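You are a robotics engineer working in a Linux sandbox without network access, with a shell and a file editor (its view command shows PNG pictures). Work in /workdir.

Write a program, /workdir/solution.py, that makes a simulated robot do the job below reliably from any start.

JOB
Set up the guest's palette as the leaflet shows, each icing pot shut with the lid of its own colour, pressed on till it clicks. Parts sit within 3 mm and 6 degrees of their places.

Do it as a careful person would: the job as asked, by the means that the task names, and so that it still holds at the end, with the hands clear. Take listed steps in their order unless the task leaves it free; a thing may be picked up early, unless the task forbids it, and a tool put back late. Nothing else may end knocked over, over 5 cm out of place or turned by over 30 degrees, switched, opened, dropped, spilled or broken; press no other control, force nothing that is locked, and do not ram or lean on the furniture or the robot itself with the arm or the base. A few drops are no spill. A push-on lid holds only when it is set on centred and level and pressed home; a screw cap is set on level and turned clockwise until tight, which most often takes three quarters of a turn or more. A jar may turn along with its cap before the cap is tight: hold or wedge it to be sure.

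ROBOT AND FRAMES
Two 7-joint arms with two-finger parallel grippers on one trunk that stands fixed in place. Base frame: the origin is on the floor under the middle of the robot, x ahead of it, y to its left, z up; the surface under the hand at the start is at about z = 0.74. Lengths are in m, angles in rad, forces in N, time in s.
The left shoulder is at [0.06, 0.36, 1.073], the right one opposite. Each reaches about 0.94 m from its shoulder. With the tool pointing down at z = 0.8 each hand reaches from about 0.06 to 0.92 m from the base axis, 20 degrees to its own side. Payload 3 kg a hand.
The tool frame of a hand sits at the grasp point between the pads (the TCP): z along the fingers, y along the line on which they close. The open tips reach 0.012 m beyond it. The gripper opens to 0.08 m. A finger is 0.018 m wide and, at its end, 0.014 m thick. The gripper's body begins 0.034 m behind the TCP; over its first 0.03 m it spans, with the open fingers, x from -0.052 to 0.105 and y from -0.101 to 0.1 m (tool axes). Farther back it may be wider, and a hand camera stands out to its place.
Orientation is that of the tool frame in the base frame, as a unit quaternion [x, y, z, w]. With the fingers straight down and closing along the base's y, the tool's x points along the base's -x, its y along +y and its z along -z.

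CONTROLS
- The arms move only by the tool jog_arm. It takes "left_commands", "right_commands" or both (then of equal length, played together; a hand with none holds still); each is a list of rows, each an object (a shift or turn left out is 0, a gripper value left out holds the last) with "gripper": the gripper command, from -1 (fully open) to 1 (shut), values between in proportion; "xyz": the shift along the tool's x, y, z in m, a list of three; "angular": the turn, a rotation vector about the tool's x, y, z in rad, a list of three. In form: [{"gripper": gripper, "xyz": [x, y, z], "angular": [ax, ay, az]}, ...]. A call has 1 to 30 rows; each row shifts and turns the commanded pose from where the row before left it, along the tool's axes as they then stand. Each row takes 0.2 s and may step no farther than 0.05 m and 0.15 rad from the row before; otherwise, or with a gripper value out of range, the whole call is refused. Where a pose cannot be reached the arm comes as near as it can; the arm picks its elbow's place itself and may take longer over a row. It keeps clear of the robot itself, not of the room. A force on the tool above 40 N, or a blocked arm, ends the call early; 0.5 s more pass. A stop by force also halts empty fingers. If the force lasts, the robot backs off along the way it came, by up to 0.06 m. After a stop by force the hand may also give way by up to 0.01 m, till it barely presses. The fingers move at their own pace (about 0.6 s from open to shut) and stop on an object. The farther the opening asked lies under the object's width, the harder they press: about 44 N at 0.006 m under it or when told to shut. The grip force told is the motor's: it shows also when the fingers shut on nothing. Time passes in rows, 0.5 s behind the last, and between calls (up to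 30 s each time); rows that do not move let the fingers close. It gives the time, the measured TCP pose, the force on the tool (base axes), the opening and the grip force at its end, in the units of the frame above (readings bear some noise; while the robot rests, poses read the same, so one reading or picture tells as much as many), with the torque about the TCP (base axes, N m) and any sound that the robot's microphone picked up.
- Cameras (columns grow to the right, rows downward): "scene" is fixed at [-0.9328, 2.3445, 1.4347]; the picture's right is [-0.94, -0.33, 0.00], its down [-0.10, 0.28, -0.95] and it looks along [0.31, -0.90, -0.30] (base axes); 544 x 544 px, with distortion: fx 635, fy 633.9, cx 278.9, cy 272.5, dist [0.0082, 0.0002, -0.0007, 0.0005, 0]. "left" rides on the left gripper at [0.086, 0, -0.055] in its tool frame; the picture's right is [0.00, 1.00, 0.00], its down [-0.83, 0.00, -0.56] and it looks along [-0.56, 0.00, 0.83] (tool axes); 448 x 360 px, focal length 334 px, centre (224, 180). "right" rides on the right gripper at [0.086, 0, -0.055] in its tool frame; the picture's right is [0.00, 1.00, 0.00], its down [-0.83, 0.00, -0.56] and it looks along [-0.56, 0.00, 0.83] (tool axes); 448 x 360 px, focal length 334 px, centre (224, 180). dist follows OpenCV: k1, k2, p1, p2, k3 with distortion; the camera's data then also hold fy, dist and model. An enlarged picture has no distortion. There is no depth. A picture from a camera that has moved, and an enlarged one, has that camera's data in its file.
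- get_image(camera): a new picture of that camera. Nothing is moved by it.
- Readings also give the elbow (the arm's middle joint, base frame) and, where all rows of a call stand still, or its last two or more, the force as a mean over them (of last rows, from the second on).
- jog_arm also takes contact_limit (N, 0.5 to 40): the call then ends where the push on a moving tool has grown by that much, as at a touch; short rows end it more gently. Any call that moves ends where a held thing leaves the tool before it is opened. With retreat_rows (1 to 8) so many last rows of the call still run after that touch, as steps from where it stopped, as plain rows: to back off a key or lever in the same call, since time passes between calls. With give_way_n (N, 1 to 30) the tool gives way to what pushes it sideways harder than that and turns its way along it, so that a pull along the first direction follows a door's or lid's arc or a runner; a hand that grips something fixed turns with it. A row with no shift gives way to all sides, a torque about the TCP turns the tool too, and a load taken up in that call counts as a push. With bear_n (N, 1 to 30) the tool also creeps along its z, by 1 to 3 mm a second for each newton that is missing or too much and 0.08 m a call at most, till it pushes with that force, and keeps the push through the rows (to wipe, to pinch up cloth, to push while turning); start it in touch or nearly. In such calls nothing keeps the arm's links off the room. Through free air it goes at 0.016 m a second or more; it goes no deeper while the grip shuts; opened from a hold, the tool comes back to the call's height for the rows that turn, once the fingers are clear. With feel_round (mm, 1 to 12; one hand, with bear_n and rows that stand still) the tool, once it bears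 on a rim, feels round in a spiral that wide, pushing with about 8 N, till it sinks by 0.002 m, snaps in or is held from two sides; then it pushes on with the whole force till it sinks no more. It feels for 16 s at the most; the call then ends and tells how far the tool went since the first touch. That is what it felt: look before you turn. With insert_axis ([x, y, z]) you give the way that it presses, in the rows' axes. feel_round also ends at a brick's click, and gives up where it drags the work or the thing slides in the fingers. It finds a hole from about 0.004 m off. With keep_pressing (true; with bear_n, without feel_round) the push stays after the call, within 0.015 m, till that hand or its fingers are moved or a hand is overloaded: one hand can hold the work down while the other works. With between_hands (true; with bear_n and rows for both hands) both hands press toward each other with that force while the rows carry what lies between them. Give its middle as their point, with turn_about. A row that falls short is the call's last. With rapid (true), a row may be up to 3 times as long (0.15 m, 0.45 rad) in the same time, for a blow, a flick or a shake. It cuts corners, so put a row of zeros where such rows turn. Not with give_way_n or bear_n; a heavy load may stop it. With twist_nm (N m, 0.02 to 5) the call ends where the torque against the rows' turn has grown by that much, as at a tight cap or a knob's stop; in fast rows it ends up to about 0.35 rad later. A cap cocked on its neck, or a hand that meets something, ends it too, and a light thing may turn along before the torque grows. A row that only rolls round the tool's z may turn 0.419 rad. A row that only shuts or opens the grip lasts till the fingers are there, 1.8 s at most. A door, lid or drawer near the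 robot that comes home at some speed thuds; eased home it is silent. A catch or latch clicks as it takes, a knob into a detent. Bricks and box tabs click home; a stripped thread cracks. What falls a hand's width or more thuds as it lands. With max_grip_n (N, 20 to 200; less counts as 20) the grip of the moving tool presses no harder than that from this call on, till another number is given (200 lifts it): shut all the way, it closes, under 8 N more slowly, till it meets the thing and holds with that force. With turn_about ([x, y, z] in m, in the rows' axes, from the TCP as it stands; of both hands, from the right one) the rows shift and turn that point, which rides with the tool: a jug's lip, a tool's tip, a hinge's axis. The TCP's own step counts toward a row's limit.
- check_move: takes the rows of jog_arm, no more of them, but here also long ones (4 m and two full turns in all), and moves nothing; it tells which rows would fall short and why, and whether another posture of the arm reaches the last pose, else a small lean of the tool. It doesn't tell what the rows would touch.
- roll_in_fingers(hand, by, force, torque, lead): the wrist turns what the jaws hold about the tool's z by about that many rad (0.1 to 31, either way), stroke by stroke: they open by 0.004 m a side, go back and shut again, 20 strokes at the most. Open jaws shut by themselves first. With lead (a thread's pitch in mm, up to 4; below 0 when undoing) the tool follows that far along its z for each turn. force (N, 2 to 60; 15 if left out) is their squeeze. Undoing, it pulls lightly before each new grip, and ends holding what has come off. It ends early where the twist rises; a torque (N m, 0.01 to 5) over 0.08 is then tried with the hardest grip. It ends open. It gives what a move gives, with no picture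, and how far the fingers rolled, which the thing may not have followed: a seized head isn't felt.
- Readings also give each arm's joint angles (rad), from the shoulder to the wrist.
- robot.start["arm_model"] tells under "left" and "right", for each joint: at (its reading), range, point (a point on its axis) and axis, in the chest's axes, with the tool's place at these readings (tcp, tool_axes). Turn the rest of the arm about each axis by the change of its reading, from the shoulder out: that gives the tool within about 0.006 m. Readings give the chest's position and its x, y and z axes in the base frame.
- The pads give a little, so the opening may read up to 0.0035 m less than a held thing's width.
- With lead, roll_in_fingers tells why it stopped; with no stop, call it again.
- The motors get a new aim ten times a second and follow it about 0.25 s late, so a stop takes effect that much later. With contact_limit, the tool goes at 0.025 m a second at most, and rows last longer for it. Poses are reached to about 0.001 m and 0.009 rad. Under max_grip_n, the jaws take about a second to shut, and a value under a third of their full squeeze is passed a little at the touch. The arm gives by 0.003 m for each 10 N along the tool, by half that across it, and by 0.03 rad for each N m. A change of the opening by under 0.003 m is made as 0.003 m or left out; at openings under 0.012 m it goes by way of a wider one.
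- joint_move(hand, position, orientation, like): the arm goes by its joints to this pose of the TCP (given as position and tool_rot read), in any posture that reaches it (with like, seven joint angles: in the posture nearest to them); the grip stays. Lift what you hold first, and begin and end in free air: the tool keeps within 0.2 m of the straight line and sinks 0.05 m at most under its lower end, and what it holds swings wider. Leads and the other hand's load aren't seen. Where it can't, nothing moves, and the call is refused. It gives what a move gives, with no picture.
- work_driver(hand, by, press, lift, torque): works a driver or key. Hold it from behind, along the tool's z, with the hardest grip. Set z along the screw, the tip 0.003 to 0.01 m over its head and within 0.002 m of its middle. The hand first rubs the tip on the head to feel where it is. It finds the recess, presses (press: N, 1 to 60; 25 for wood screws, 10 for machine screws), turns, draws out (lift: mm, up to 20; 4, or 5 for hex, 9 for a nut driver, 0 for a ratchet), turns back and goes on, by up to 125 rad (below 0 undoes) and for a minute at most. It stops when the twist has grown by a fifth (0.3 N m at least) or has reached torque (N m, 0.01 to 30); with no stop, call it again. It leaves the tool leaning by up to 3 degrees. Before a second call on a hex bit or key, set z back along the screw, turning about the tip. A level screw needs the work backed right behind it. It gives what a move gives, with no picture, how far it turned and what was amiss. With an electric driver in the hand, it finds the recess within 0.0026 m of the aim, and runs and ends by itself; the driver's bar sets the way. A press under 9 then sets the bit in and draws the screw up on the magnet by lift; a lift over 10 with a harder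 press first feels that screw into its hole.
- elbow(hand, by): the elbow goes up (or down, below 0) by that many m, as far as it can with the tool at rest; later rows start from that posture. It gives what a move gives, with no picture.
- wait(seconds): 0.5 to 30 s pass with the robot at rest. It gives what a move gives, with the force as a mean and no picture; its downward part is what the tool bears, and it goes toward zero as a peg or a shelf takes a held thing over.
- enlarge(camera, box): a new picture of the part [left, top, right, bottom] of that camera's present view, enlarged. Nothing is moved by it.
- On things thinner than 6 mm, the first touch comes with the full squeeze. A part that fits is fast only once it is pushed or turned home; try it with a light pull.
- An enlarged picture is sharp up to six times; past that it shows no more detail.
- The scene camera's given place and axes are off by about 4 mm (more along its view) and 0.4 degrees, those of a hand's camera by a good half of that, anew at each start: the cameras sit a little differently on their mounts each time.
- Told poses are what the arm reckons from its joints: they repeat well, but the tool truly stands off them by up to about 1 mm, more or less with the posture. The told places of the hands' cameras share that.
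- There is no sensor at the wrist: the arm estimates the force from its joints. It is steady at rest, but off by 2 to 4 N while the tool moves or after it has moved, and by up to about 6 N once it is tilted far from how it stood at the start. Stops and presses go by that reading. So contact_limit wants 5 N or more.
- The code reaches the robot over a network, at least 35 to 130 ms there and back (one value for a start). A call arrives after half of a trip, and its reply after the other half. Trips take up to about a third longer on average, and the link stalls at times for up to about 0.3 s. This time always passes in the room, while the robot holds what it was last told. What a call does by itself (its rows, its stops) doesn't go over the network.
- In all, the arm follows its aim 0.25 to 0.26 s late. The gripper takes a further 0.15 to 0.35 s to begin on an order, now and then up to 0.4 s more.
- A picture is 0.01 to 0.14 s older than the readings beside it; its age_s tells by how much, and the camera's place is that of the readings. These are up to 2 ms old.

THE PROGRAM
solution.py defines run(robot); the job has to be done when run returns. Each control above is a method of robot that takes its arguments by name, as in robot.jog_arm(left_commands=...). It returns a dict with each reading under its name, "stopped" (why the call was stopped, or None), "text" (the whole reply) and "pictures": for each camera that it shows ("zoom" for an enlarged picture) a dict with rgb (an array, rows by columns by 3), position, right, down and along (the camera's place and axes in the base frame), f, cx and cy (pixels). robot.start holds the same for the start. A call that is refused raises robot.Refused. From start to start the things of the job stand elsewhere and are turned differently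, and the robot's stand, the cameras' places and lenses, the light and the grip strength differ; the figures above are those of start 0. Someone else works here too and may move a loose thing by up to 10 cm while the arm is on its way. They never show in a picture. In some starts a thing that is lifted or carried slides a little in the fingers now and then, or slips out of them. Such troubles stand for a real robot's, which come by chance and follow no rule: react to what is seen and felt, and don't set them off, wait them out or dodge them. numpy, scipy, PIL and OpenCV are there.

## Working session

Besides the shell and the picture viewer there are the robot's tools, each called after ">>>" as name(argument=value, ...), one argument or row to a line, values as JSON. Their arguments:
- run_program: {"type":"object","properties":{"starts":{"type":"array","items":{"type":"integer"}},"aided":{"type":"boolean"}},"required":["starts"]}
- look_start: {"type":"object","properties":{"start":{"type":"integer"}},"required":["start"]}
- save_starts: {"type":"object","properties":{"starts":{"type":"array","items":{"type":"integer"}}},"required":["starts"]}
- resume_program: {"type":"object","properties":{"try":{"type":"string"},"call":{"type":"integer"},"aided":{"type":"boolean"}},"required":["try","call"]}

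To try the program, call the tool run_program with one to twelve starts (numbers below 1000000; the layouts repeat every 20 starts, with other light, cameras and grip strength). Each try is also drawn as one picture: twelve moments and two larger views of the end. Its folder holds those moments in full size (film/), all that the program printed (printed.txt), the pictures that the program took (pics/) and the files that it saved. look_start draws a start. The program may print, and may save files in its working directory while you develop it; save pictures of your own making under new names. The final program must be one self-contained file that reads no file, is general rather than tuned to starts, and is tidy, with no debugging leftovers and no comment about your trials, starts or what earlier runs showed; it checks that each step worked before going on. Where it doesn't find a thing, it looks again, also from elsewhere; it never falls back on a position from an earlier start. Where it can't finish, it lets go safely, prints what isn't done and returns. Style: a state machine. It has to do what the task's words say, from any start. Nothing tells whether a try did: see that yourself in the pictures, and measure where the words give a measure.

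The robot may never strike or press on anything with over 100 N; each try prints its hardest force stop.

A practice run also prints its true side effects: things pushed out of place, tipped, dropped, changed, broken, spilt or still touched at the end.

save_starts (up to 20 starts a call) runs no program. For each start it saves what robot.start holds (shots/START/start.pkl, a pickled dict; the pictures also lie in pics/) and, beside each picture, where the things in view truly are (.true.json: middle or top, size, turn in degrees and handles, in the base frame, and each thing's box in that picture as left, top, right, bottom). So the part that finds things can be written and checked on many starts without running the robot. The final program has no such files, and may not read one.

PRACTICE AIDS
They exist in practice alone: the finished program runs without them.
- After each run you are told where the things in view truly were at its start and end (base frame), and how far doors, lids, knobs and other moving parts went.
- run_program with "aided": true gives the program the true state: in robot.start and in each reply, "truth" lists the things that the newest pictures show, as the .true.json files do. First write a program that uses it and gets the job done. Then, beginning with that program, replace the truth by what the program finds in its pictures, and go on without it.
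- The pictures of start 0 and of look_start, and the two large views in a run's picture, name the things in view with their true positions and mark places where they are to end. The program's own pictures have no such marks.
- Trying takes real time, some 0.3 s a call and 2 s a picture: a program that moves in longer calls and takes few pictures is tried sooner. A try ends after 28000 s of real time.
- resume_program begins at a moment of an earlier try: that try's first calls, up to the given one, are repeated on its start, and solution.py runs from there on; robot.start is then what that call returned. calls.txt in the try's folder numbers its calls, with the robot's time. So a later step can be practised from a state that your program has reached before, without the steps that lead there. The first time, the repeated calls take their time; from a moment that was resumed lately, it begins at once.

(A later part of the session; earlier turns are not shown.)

View /workdir/v/starts0.png

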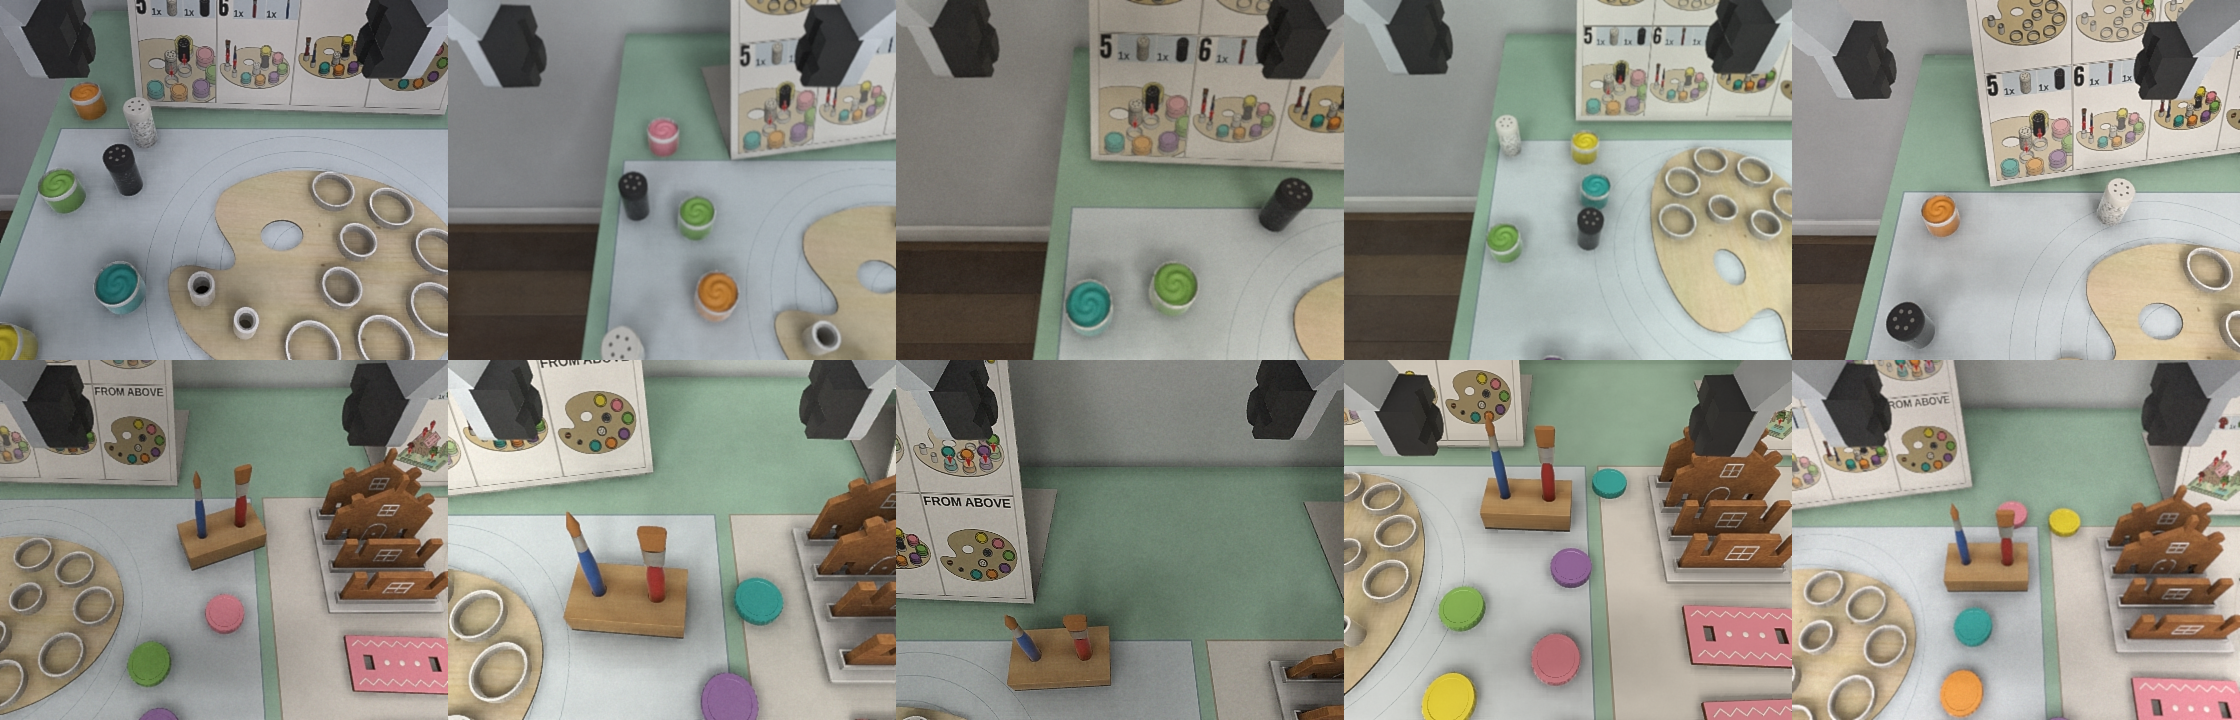

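View /workdir/v/starts1.png

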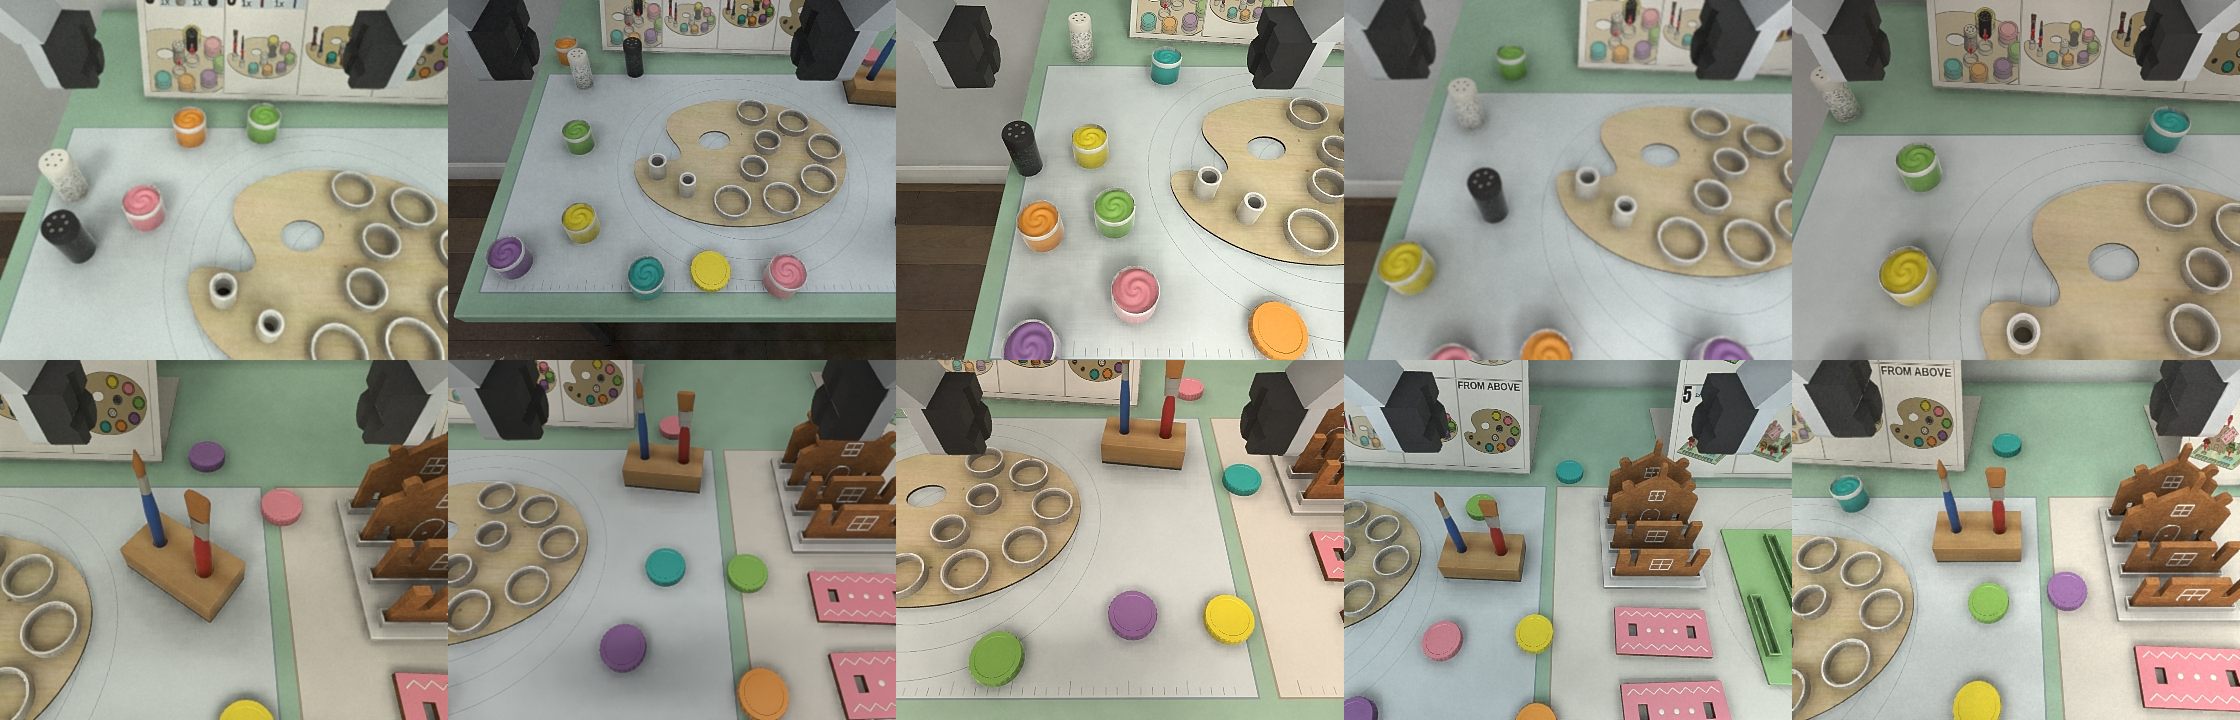

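View /workdir/v/starts2.png

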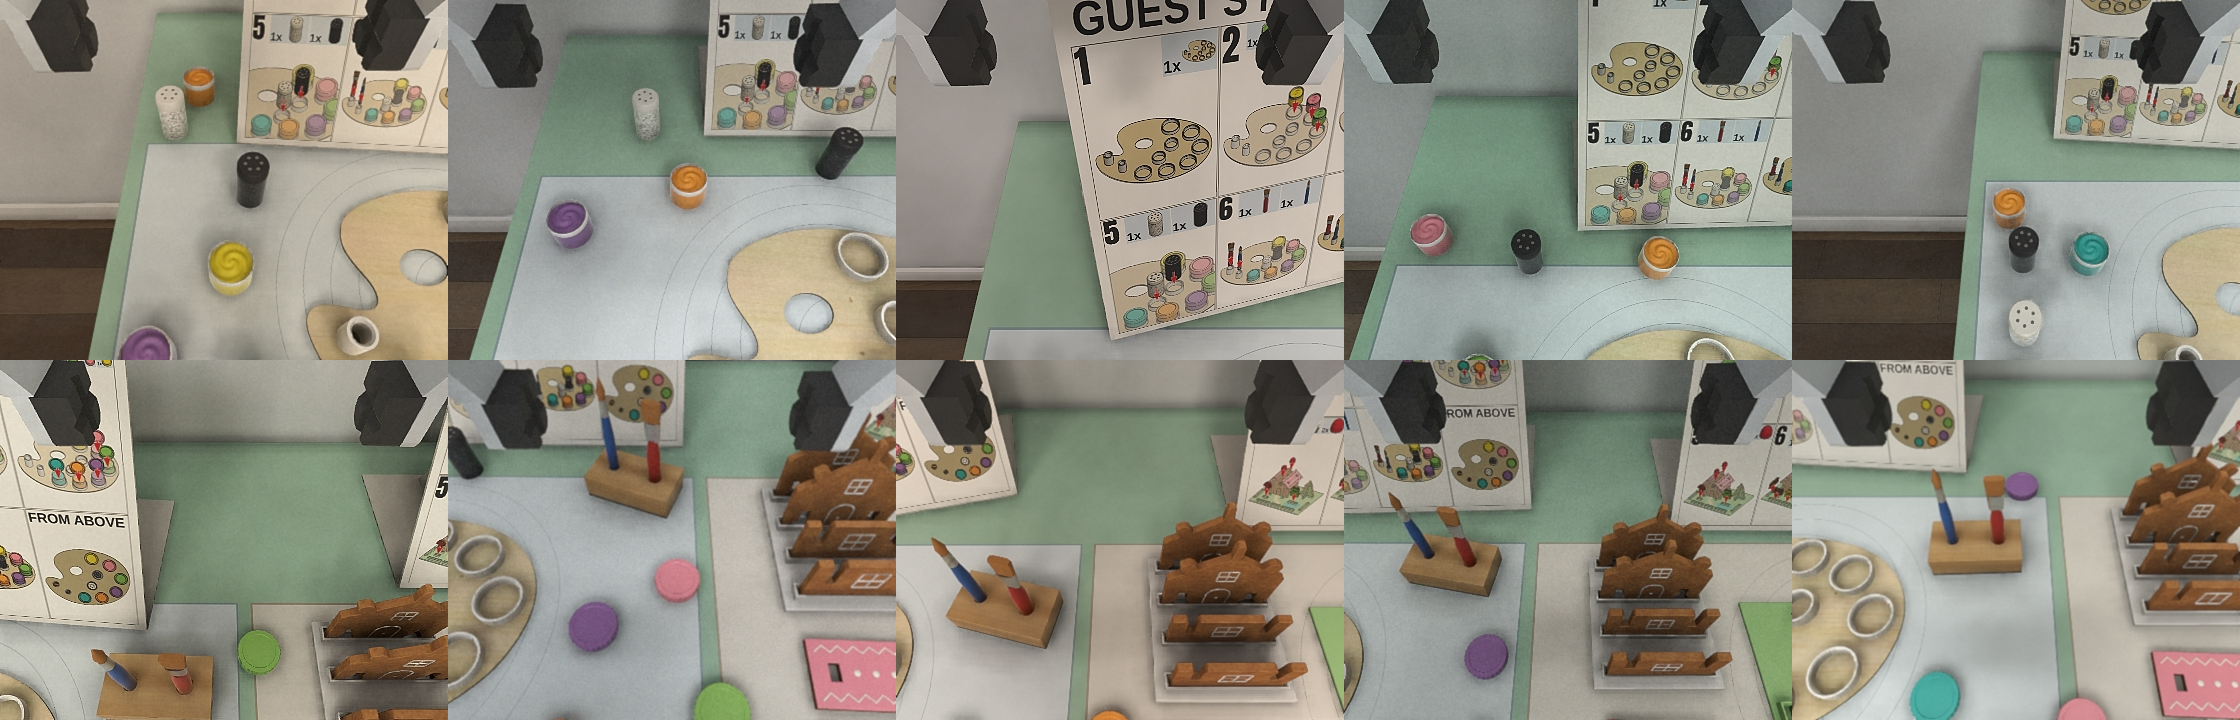

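View /workdir/v/starts3.png

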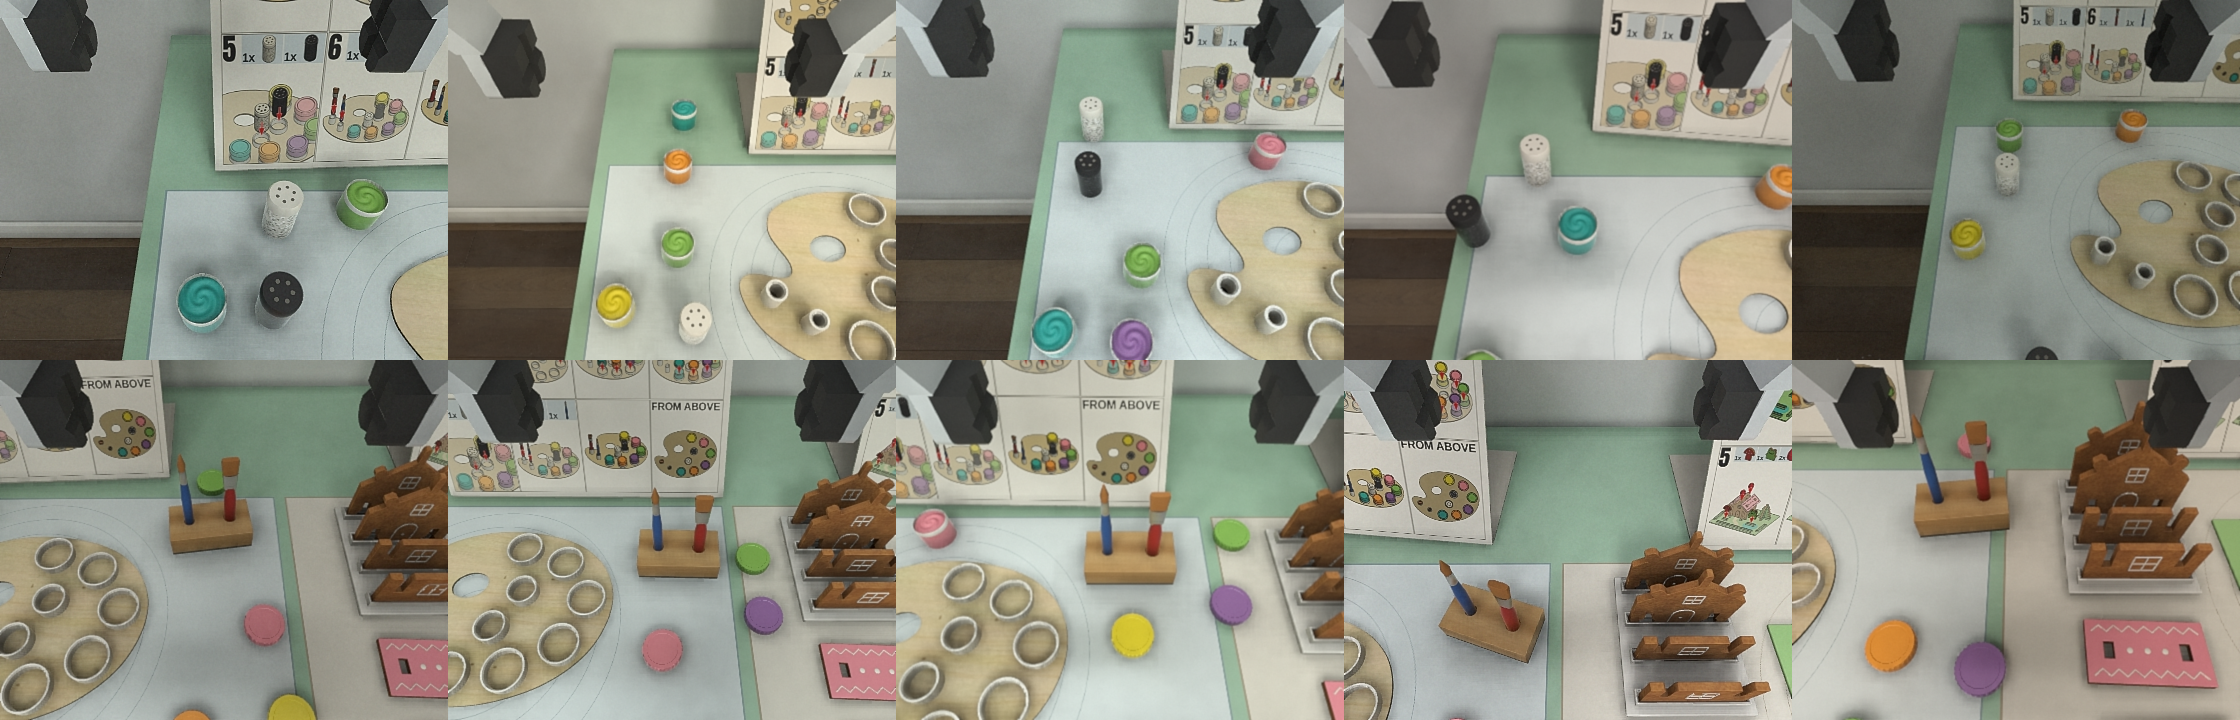

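```bash
cd /workdir; cat > lib0.py <<'EOF'
import numpy as np, cv2, pickle, time
from scipy.spatial.transform import Rotation as Rot

DOWN = np.array([[-1.,0,0],[0,1,0],[0,0,-1]])
def rz(a): return Rot.from_rotvec([0,0,a]).as_matrix()
def ry(a): return Rot.from_rotvec([0,a,0]).as_matrix()
def tool(yaw=0., pitch=0.):
    return rz(yaw) @ ry(pitch) @ DOWN

class Arm:
    def __init__(s, robot, side):
        s.robot=robot; s.side=side; s.take(robot.start)
    def take(s, r):
        s.r=r
        s.p=np.array(r[s.side+'_position'],float)
        s.R=Rot.from_quat(r[s.side+'_tool_rot']).as_matrix()
    def rows(s,p,R,step=0.045,ang=0.14,grip=None):
        p=np.array(p,float)
        rv=Rot.from_matrix(s.R.T@R).as_rotvec()
        n=max(1,int(np.ceil(max(np.linalg.norm(p-s.p)/step,np.linalg.norm(rv)/ang))))
        out=[];Rc=s.R
        for i in range(n):
            row={'xyz':list(map(float,Rc.T@(p-s.p)/n)),'angular':list(map(float,rv/n))}
            if grip is not None: row['gripper']=grip
            out.append(row); Rc=Rc@Rot.from_rotvec(rv/n).as_matrix()
        return out
    def go(s,p,R,step=0.045,grip=None,**kw):
        rows=s.rows(p,R,step,grip=grip)
        for i in range(0,len(rows),30):
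            r=s.robot.jog_arm(**{s.side+'_commands':rows[i:i+30]},**kw)
        s.take(r)
        print(s.side,'go',np.round(p,4),'err',np.round((s.p-p)*1000,1),np.round(Rot.from_matrix(s.R@R.T).as_rotvec(),4),r['stopped'],list(r.get('pictures',{})))
        return r
EOF
cat lib0.py > solution.py; cat >> solution.py <<'EOF'
def run(robot):
    L=Arm(robot,'left'); R=Arm(robot,'right')
    print([k for k in dir(robot) if not k.startswith('_')])
    print(list(robot.start))
    r=R.go([0.40,-0.45,1.08],tool())
    print(r['text'])
    r=L.go([0.55,-0.07,1.1],tool(0,-0.25))
    r=robot.get_image(camera='left'); print(r['text'], list(r))
    for b in ([0,90,224,270],[224,90,448,270],[112,90,336,270]):
        r=robot.enlarge(camera='left',box=b); print(r['text']); print({k:(v if k!='rgb' else v.shape) for k,v in r['pictures']['zoom'].items()})
    r=L.go([0.45,0.0,1.15],tool(0,0.6))
    r=robot.get_image(camera='left')
    r=L.go([0.5,-0.045,1.0],tool(0,0.6))
    r=robot.get_image(camera='left')
    r=robot.enlarge(camera='left',box=[0,0,448,360]); print(r['text']); print({k:(v if k!='rgb' else v.shape) for k,v in r['pictures']['zoom'].items()})
    r=robot.enlarge(camera='scene',box=[20,150,240,290]); print(r['text']); print({k:(v if k!='rgb' else v.shape) for k,v in r['pictures']['zoom'].items()})
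    print(r.get('truth'))
EOF
```

```text
(no output)
```

>>> run_program(
  starts=[0],
  aided=true,
)

```text
start 0: the program ran to its end; ended at 9 s after 12 calls; force stops 0; side effects: none; picture: runs/002_start0/film.png
truly, at the start (base frame, m): welled palette middle [0.52, -0.045, 0.757], turned -90.0 degrees; icing pot middle [0.436, 0.236, 0.757], turned -123.0 degrees; icing pot middle [0.355, 0.088, 0.757], turned 142.0 degrees; icing pot middle [0.595, 0.231, 0.757], turned 158.0 degrees; icing pot middle [0.345, 0.249, 0.757], turned -151.0 degrees; icing pot middle [0.738, 0.235, 0.757], turned -167.0 degrees; icing pot middle [0.489, 0.148, 0.757], turned -167.0 degrees; sprinkle shaker middle [0.613, 0.162, 0.77], turned -140.0 degrees; sprinkle shaker middle [0.684, 0.153, 0.77], turned 131.0 degrees; round brush middle [0.615, -0.291, 0.813], turned -69.0 degrees; flat brush middle [0.634, -0.339, 0.806], turned -69.0 degrees; pot lid middle [0.353, 0.015, 0.745], turned 175.0 degrees; pot lid middle [0.52, -0.319, 0.745], turned -86.0 degrees; pot lid middle [0.463, -0.237, 0.745], turned 91.0 degrees; pot lid middle [0.397, -0.253, 0.745], turned -8.0 degrees; pot lid middle [0.341, -0.387, 0.745], turned -65.0 degrees
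truly, at the end (base frame, m): welled palette middle [0.52, -0.045, 0.757], turned -90.0 degrees; icing pot middle [0.436, 0.236, 0.757], turned -123.0 degrees; icing pot middle [0.355, 0.088, 0.757], turned 142.0 degrees; icing pot middle [0.595, 0.231, 0.757], turned 158.0 degrees; icing pot middle [0.345, 0.249, 0.757], turned -151.0 degrees; icing pot middle [0.738, 0.235, 0.757], turned -167.0 degrees; icing pot middle [0.489, 0.148, 0.757], turned -167.0 degrees; sprinkle shaker middle [0.613, 0.162, 0.77], turned -140.0 degrees; sprinkle shaker middle [0.684, 0.153, 0.77], turned 131.0 degrees; round brush middle [0.615, -0.291, 0.813], turned -69.0 degrees; flat brush middle [0.634, -0.339, 0.806], turned -69.0 degrees; pot lid middle [0.353, 0.015, 0.745], turned 175.0 degrees; pot lid middle [0.52, -0.319, 0.745], turned -86.0 degrees; pot lid middle [0.463, -0.237, 0.745], turned 91.0 degrees; pot lid middle [0.397, -0.253, 0.745], turned -8.0 degrees; pot lid middle [0.341, -0.387, 0.745], turned -65.0 degrees
ay([-0.9328,  2.3445,  1.4347]), 'right': array([-0.9448, -0.3277,  0.    ]), 'down': array([-0.0976,  0.2813, -0.9546]), 'along': array([ 0.3129, -0.9019, -0.2977]), 'f': 1571.2, 'cx': 640.1, 'cy': 401.8, 'age_s': 0.059, 'rgb': (544, 544, 3)}
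[{'name': 'welled palette', 'centre': [0.52, -0.045, 0.757], 'size': [0.303, 0.226, 0.034], 'yaw': -90.0, 'tilt': 0, 'foot_top_z': [0.74, 0.774]}, {'name': 'icing pot', 'centre': [0.436, 0.236, 0.757], 'size': [0.04, 0.04, 0.034], 'yaw': -123.0, 'tilt': 0, 'foot_top_z': [0.74, 0.774]}, {'name': 'icing pot', 'centre': [0.355, 0.088, 0.757], 'size': [0.04, 0.04, 0.034], 'yaw': 142.0, 'tilt': 0, 'foot_top_z': [0.74, 0.774]}, {'name': 'icing pot', 'centre': [0.595, 0.231, 0.757], 'size': [0.04, 0.04, 0.034], 'yaw': 158.0, 'tilt': 0, 'foot_top_z': [0.74, 0.774]}, {'name': 'icing pot', 'centre': [0.345, 0.249, 0.757], 'size': [0.04, 0.04, 0.034], 'yaw': -151.0, 'tilt': 0, 'foot_top_z': [0.74, 0.774]}, {'name': 'icing pot', 'centre': [0.738, 0.235, 0.757], 'size': [0.04, 0.04, 0.034], 'yaw': -167.0, 'tilt': 0, 'foot_top_z': [0.74, 0.774]}, {'name': 'icing pot', 'centre': [0.489, 0.148, 0.757], 'size': [0.04, 0.04, 0.034], 'yaw': -167.0, 'tilt': 0, 'foot_top_z': [0.74, 0.774]}, {'name': 'sprinkle shaker', 'centre': [0.613, 0.162, 0.77], 'size': [0.031, 0.031, 0.06], 'yaw': -140.0, 'tilt': 0, 'foot_top_z': [0.74, 0.8]}, {'name': 'sprinkle shaker', 'centre': [0.684, 0.153, 0.77], 'size': [0.031, 0.031, 0.06], 'yaw': 131.0, 'tilt': 0, 'foot_top_z': [0.74, 0.8]}, {'name': 'round brush', 'centre': [0.615, -0.291, 0.813], 'size': [0.012, 0.012, 0.138], 'yaw': -69.0, 'tilt': 0, 'foot_top_z': [0.744, 0.882]}, {'name': 'flat brush', 'centre': [0.634, -0.339, 0.806], 'size': [0.02, 0.015, 0.125], 'yaw': -69.0, 'tilt': 0, 'foot_top_z': [0.744, 0.869]}, {'name': 'pot lid', 'centre': [0.353, 0.015, 0.745], 'size': [0.046, 0.046, 0.011], 'yaw': 175.0, 'tilt': 0, 'foot_top_z': [0.74, 0.751]}, {'name': 'pot lid', 'centre': [0.52, -0.319, 0.745], 'size': [0.046, 0.046, 0.011], 'yaw': -86.0, 'tilt':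 0, 'foot_top_z': [0.74, 0.751]}, {'name': 'pot lid', 'centre': [0.463, -0.237, 0.745], 'size': [0.046, 0.046, 0.011], 'yaw': 91.0, 'tilt': 0, 'foot_top_z': [0.74, 0.751]}, {'name': 'pot lid', 'centre': [0.397, -0.253, 0.745], 'size': [0.046, 0.046, 0.011], 'yaw': -8.0, 'tilt': 0, 'foot_top_z': [0.74, 0.751]}, {'name': 'pot lid', 'centre': [0.341, -0.387, 0.745], 'size': [0.046, 0.046, 0.011], 'yaw': -65.0, 'tilt': 0, 'foot_top_z': [0.74, 0.751]}]
```

```bash
cd /workdir; ls -R runs/002_start0; cut -c1-600 runs/002_start0/printed.txt; cat runs/002_start0/calls.txt | cut -c1-300
```

```text
runs/002_start0:
calls.txt
film
film.png
pics
printed.txt
solution.py

runs/002_start0/film:
00_0s.png
01_0s.png
02_0s.png
03_7s.png
04_7s.png
05_7s.png
06_7s.png
07_7s.png
08_7s.png
09_9s.png
10_9s.png
11_9s.png

runs/002_start0/pics:
000_left.json
000_left.png
000_right.json
000_right.png
000_scene.json
000_scene.png
003_left.json
003_left.png
004_zoom.json
004_zoom.png
005_zoom.json
005_zoom.png
006_zoom.json
006_zoom.png
009_left.json
009_left.png
011_left.json
011_left.png
012_zoom.json
012_zoom.png
013_zoom.json
013_zoom.png
['Refused', 'start']
['stopped', 'text', 'clock', 'left_position', 'left_tool_rot', 'left_contact_force', 'left_ft_torque', 'left_gripper_width', 'left_finger_force', 'left_joint angles', 'left_elbow', 'right_position', 'right_tool_rot', 'right_contact_force', 'right_ft_torque', 'right_gripper_width', 'right_finger_force', 'right_joint angles', 'right_elbow', 'chest position', 'chest axes', 'truth', 'pictures', 'arm_model']
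right go [ 0.4  -0.45  1.08] err [-1.2  0.3  0.1] [ 0.004 -0.002  0.002] None []
clock: 1.4
left_position: [0.4826, 0.0515, 1.0198]
left_tool_rot: [-0.001, 1.0, -0.001, 0.0]
left_contact_force: [0.4, -1.1, 1.5]
left_ft_torque: [0.09, 0.2, 0.01]
left_gripper_width: 0.0801
left_finger_force: 0.0
left_joint angles: [0.548, -0.014, 0.084, 2.225, 0.002, 0.929, 0.632]
left_elbow: [0.1231, 0.314, 1.3901]
right_position: [0.3988, -0.4497, 1.0801]
right_tool_rot: [-0.001, 1.0, 0.002, 0.001]
right_contact_force: [-0.4, -0.8, 0.1]
right_ft_torque: [0.15, -0.05, -0.05]
right_gripper_width: 0.0801
right_finger_force: 0.1
right_joint angles: [-0.119, -0.637, -0.129, 2.644, -0.08, 1.131, -0.192]
right_elbow: [-0.0631, -0.3559, 1.376]
right joints allow a turn about the tool's z of: [3.316, -4.363]
chest position: [0.0, 0.0002, 1.0729]
chest axes: [[1.0, 0.0, 0.0], [0.0, 1.0, -0.0001], [0.0, 0.0001, 1.0]]
left go [ 0.55 -0.07  1.1 ] err [-0.3 -0.4 -0.2] [0.0017 0.0013 0.0022] None []
taken ['stopped', 'text', 'taken', 'truth', 'pictures']
2.00 times; it has an f, cx and cy of its own
{'position': array([ 0.4532, -0.0711,  1.1315]), 'right': array([-0.0018,  1.    ,  0.0026]), 'down': array([ 0.6637, -0.0008,  0.748 ]), 'along': array([ 0.748 ,  0.003 , -0.6637]), 'f': 667.4, 'cx': 448.0, 'cy': 180.0, 'age_s': 0.035, 'rgb': (360, 448, 3)}
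2.00 times; it has an f, cx and cy of its own
{'position': array([ 0.4532, -0.0711,  1.1315]), 'right': array([-0.0018,  1.    ,  0.0026]), 'down': array([ 0.6637, -0.0008,  0.748 ]), 'along': array([ 0.748 ,  0.003 , -0.6637]), 'f': 667.4, 'cx': 0.0, 'cy': 180.0, 'age_s': 0.035, 'rgb': (360, 448, 3)}
2.00 times; it has an f, cx and cy of its own
{'position': array([ 0.4532, -0.0711,  1.1315]), 'right': array([-0.0017,  1.    ,  0.0025]), 'down': array([ 0.6637, -0.0008,  0.748 ]), 'along': array([ 0.748 ,  0.003 , -0.6637]), 'f': 667.4, 'cx': 224.0, 'cy': 180.0, 'age_s': 0.045, 'rgb': (360, 448, 3)}
left go [0.45 0.   1.15] err [ 1.3  0.3 -0.9] [-0.0006 -0.0014 -0.0019] None []
left go [ 0.5   -0.045  1.   ] err [-1.5  0.7  1.8] [-0.0025 -0.0033 -0.0013] None []
1.00 times; it has an f, cx and cy of its own
{'position': array([ 0.4586, -0.0446,  1.0941]), 'right': array([ 9.0e-04,  1.0e+00, -1.5e-03]), 'down': array([ 1.e+00, -9.e-04, -4.e-04]), 'along': array([-4.0e-04, -1.5e-03, -1.0e+00]), 'f': 333.7, 'cx': 224.0, 'cy': 180.0, 'age_s': 0.018, 'rgb': (360, 448, 3)}
2.47 times; it has an f, cx and cy of its own
{'position': array([-0.9328,  2.3445,  1.4347]), 'right': array([-0.9448, -0.3277,  0.    ]), 'down': array([-0.0976,  0.2813, -0.9546]), 'along': array([ 0.3129, -0.9019, -0.2977]), 'f': 1571.2, 'cx': 640.1, 'cy': 401.8, 'age_s': 0.059, 'rgb': (544, 544, 3)}
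[{'name': 'welled palette', 'centre': [0.52, -0.045, 0.757], 'size': [0.303, 0.226, 0.034], 'yaw': -90.0, 'tilt': 0, 'foot_top_z': [0.74, 0.774]}, {'name': 'icing pot', 'centre': [0.436, 0.236, 0.757], 'size': [0.04, 0.04, 0.034], 'yaw': -123.0, 'tilt': 0, 'foot_top_z': [0.74, 0.774]}, {'name': 'icing pot', 'centre': [0.355, 0.088, 0.757], 'size': [0.04, 0.04, 0.034], 'yaw': 142.0, 'tilt': 0, 'foot_top_z': [0.74, 0.774]}, {'name': 'icing pot', 'centre': [0.595, 0.231, 0.757], 'size': [0.04, 0.04, 0.034], 'yaw': 158.0, 'tilt': 0, 'foot_top_z': [0.74, 0.774]}, {'name': 'icing pot', 'centre': [0.
1 1.4 s jog_arm
2 3.6 s jog_arm
3 3.6 s get_image
4 3.8 s enlarge
5 3.9 s enlarge
6 4.0 s enlarge
7 6.7 s jog_arm
8 6.8 s get_image
9 8.9 s jog_arm
10 9.1 s get_image
11 9.2 s enlarge
12 9.3 s enlarge
```

View /workdir/runs/002_start0/film.png

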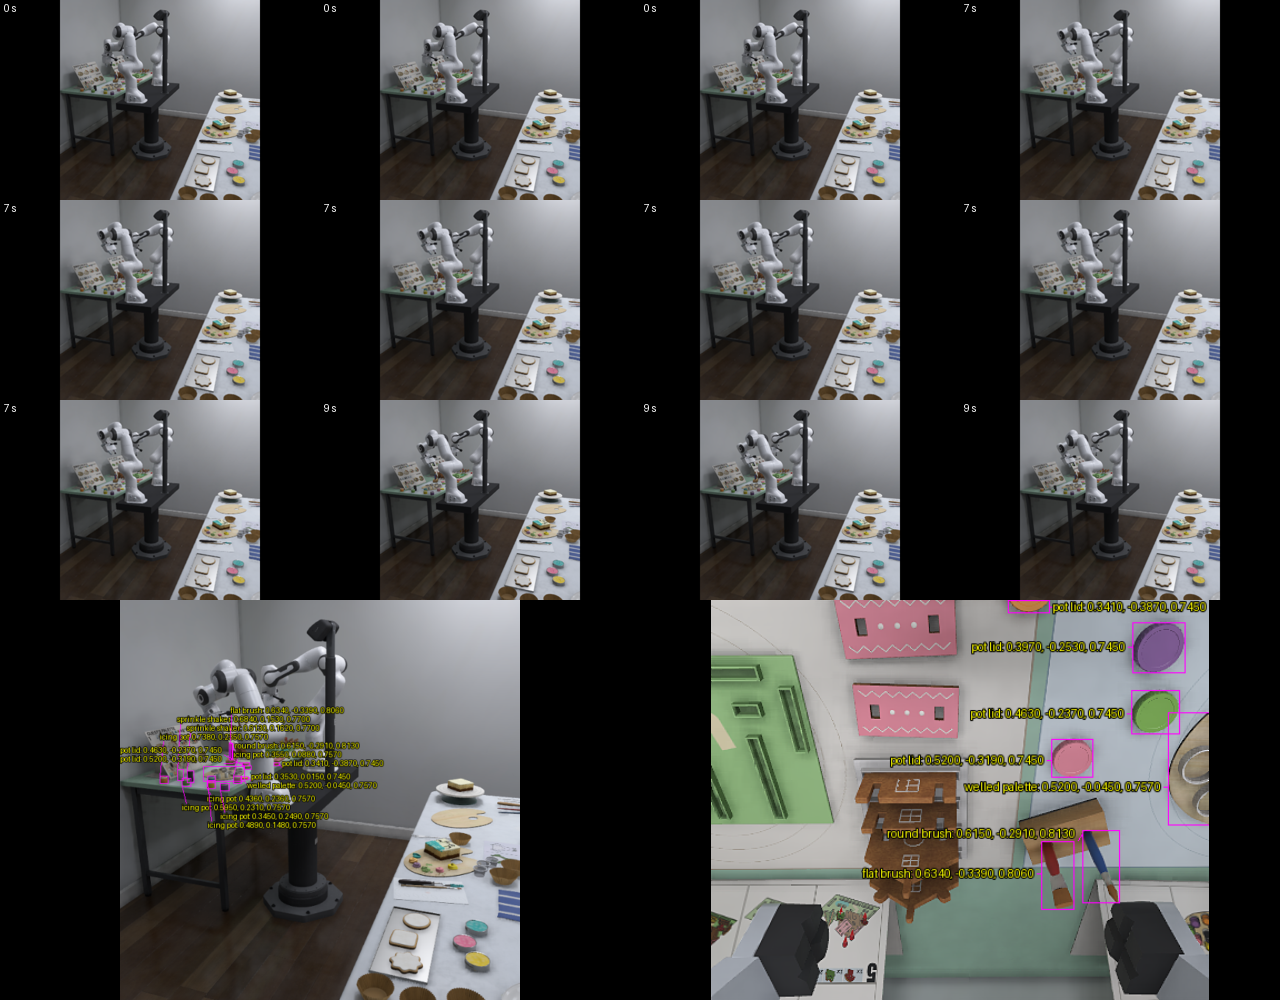

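```bash
cd /workdir; cat > mont.py <<'EOF'
import sys, numpy as np
from PIL import Image
# usage: mont.py out cols scale flip files...
out,cols,scale,flip=sys.argv[1],int(sys.argv[2]),float(sys.argv[3]),int(sys.argv[4])
ims=[Image.open(f).convert('RGB') for f in sys.argv[5:]]
ims=[i.rotate(180) if flip else i for i in ims]
ims=[i.resize((int(i.width*scale),int(i.height*scale)),Image.BICUBIC) for i in ims]
w=max(i.width for i in ims);h=max(i.height for i in ims)
rows=(len(ims)+cols-1)//cols
M=Image.new('RGB',(w*cols,h*rows))
for k,i in enumerate(ims): M.paste(i,((k%cols)*w,(k//cols)*h))
M.save(out)
EOF
P=runs/002_start0/pics; python3 mont.py v/a.png 2 2 1 $P/005_zoom.png $P/004_zoom.png $P/003_left.png $P/009_left.png;  python3 mont.py v/b.png 2 2 1 $P/011_left.png $P/012_zoom.png
```

```text
(no output)
```

View /workdir/v/a.png

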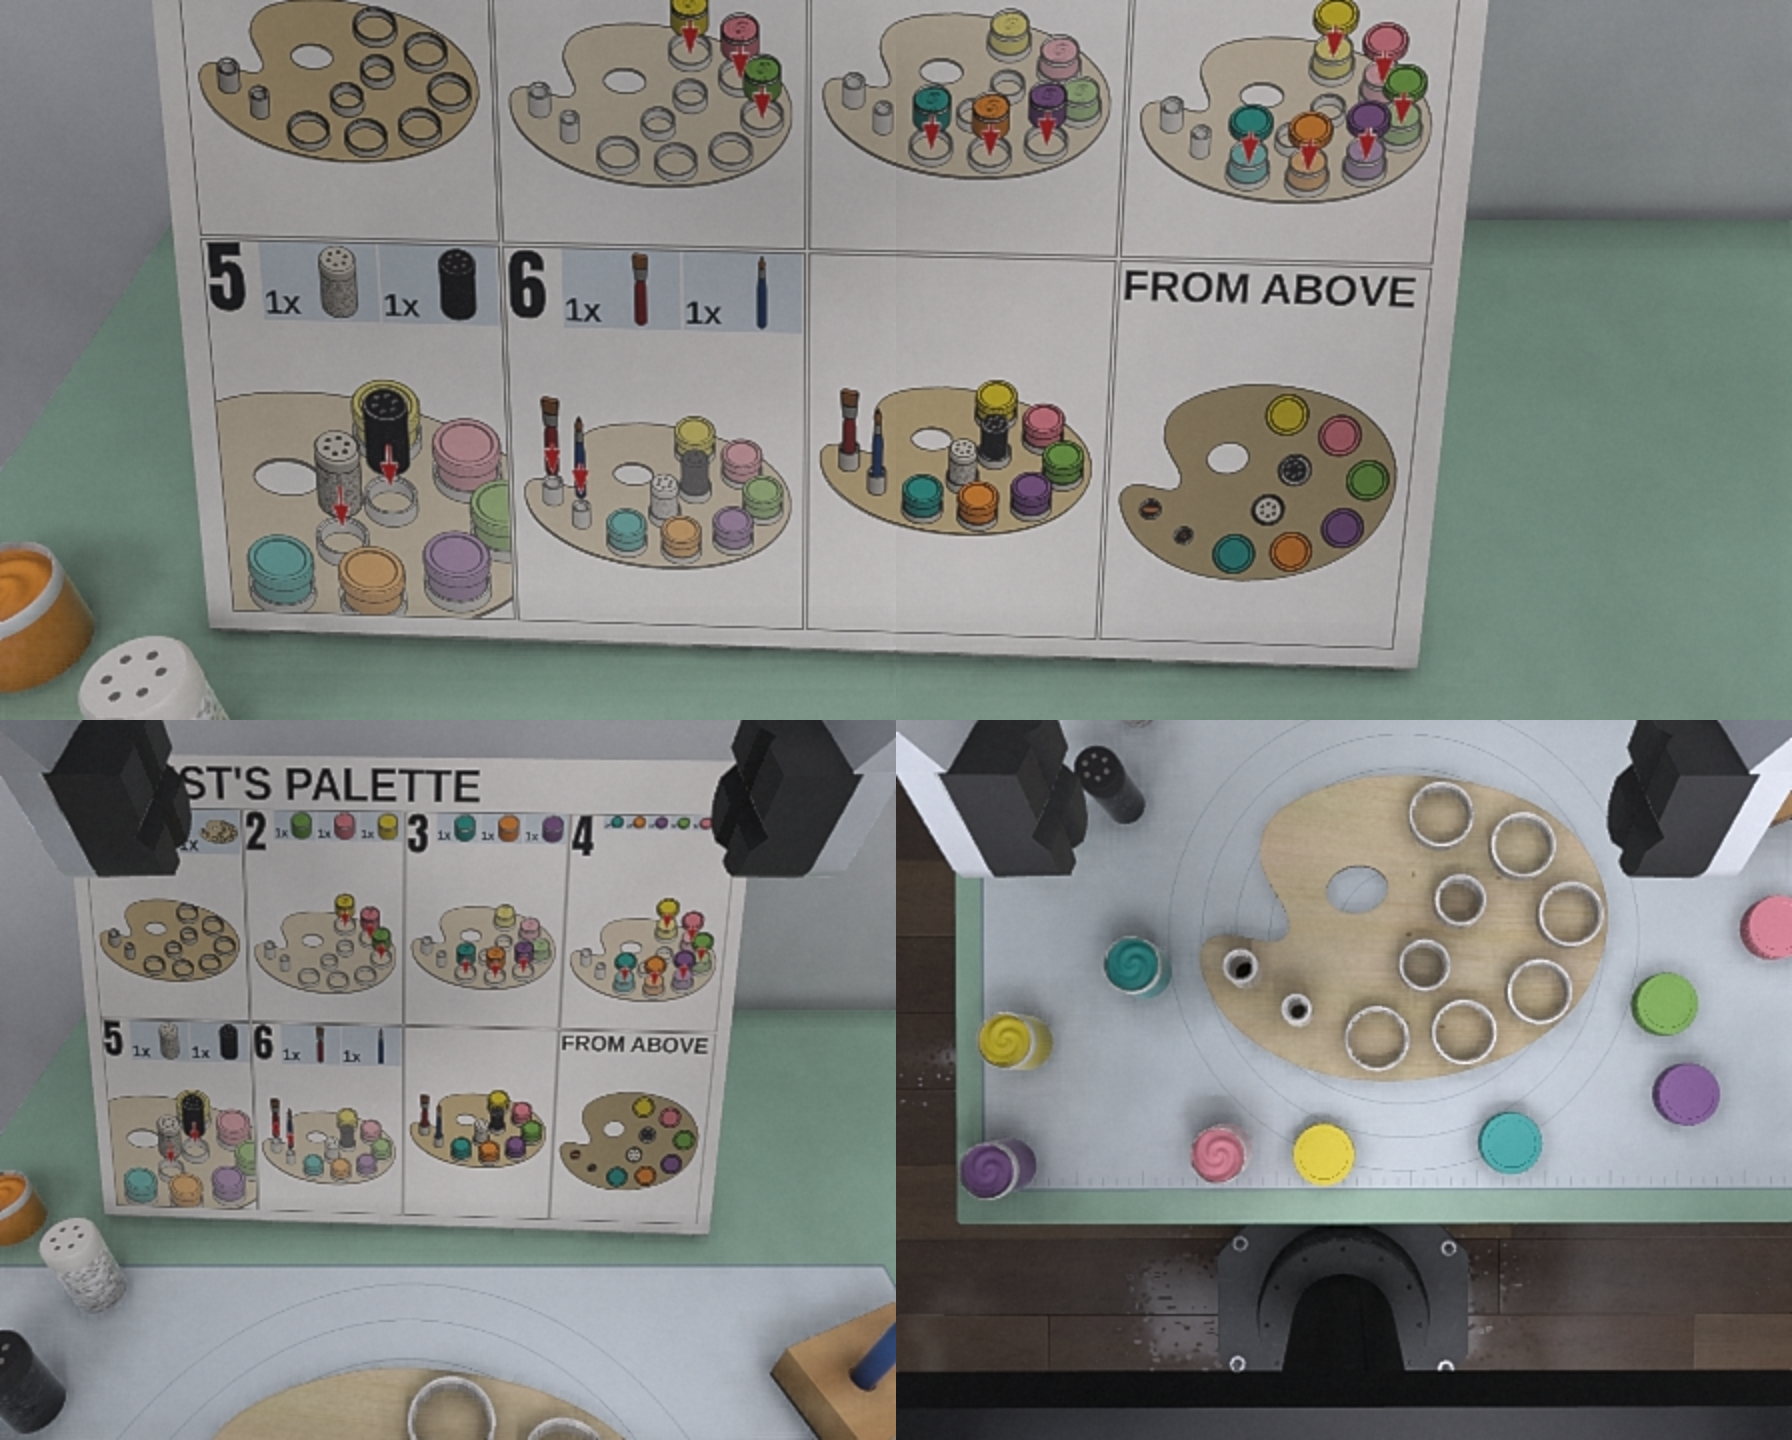

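View /workdir/v/b.png

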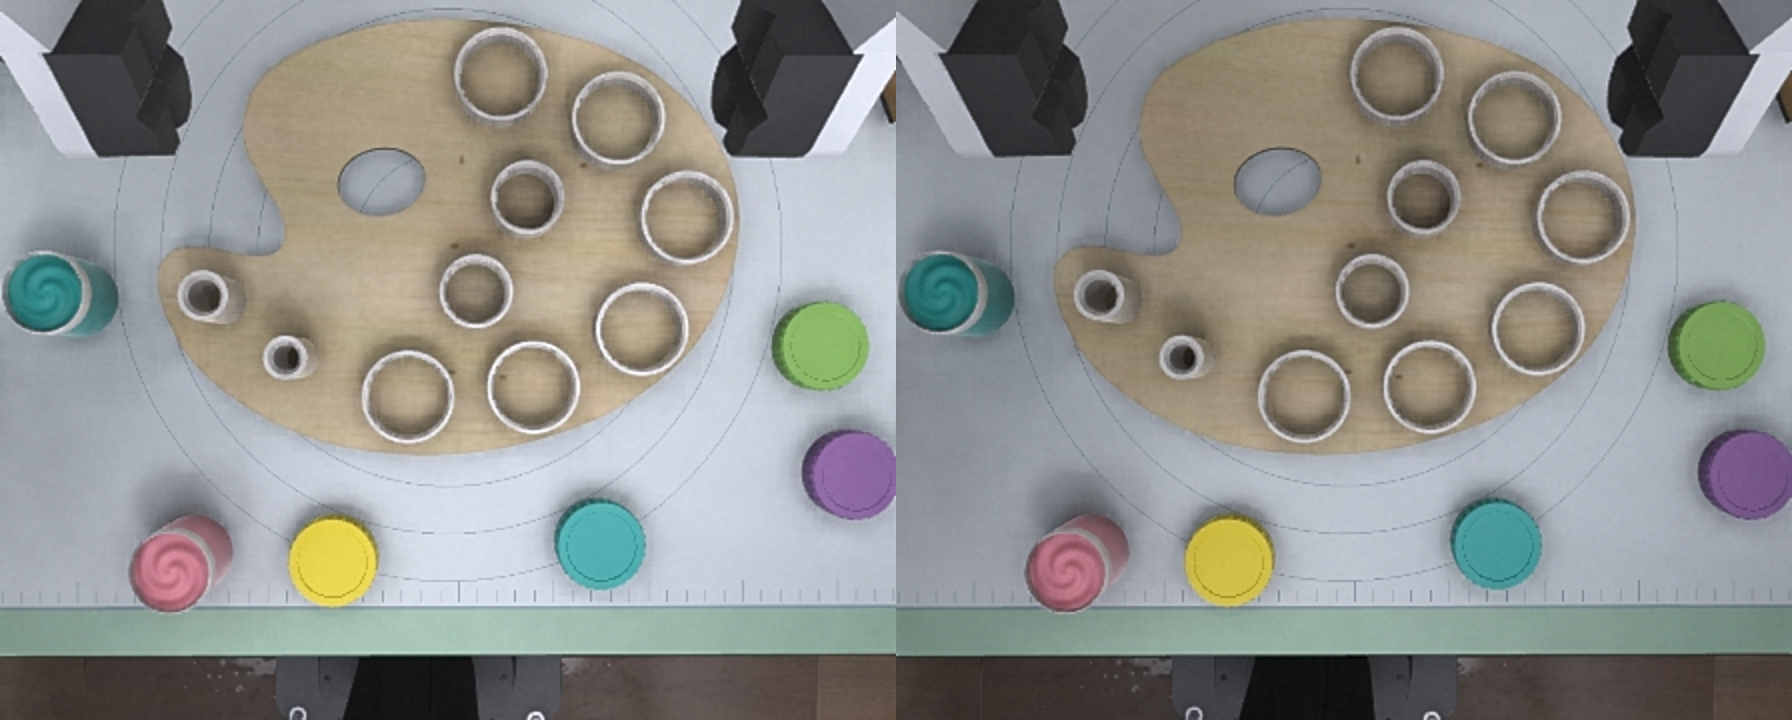

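```bash
cd /workdir; cat >> lib0.py <<'EOF'
CAM=np.array([0.086,0,-0.055]); CAL=np.array([-0.5632,0,0.8264])
def view_pose(target,dist,yaw,elev):
    """tool pose whose camera looks at target; elev: angle of view from vertical"""
    R=tool(yaw,0.598-elev)
    c=np.array(target)-dist*(R@CAL)
    return c-R@CAM,R
def project(pic,P):
    d=np.asarray(P,float)-pic['position']
    z=d@pic['along']
    return np.stack([pic['cx']+pic['f']*(d@pic['right'])/z,pic['cy']+pic['f']*(d@pic['down'])/z],-1)
def zoom(robot,side,pic,P,k):
    u,v=project(pic,P); w,h=224/k,180/k
    u=np.clip(u,w,448-w); v=np.clip(v,h,360-h)
    r=robot.enlarge(camera=side,box=[float(u-w),float(v-h),float(u+w),float(v+h)])
    return r['pictures']['zoom']
def shot(robot,side): return robot.get_image(camera=side)['pictures'][side]
EOF
cat lib0.py > solution.py; cat >> solution.py <<'EOF'
def run(robot):
    L=Arm(robot,'left'); R=Arm(robot,'right')
    r=R.go([0.40,-0.45,1.08],tool())
    r=L.go([0.55,-0.07,1.1],tool(0,-0.25))
    for b in ([100,100,175,160],[170,100,245,160],[95,262,170,322]):
        r=robot.enlarge(camera='left',box=b)
    # pot, shaker, wells, from the side
    L.go(*view_pose([0.60,0.20,0.76],0.30,0.0,0.9)); p=shot(robot,'left')
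    zoom(robot,'left',p,[0.595,0.231,0.757],5); zoom(robot,'left',p,[0.613,0.162,0.77],4); zoom(robot,'left',p,[0.684,0.153,0.77],4)
    L.go(*view_pose([0.48,0.04,0.76],0.30,0.0,0.9)); p=shot(robot,'left')
    zoom(robot,'left',p,[0.475,0.065,0.757],4); zoom(robot,'left',p,[0.445,-0.02,0.757],4)
    L.go(*view_pose([0.48,0.06,0.76],0.22,0.0,0.0)); p=shot(robot,'left')
    zoom(robot,'left',p,[0.475,0.065,0.757],3)
    L.go([0.45,0.2,1.05],tool())
    R.go(*view_pose([0.62,-0.315,0.81],0.32,0.35,1.0)); p=shot(robot,'right')
    zoom(robot,'right',p,[0.624,-0.315,0.82],2.2);zoom(robot,'right',p,[0.624,-0.315,0.85],4); zoom(robot,'right',p,[0.52,-0.319,0.745],4)
    R.go(*view_pose([0.624,-0.315,0.85],0.22,0.0,0.0)); p=shot(robot,'right')
    zoom(robot,'right',p,[0.624,-0.315,0.85],2.5)
    # gripper seen from the other hand
    L.go([0.45,0.15,1.0],tool())
    R.go([0.45,-0.3,1.1],tool())
    R.go(*view_pose([0.45,0.15,1.06],0.4,np.pi/2,np.pi/2)); p=shot(robot,'right')
    L.go([0.45,0.15,1.0],tool(np.pi/2)); p=shot(robot,'right')
    zoom(robot,'right',p,[0.45,0.15,1.02],2.5)
EOF
```

```text
(no output)
```

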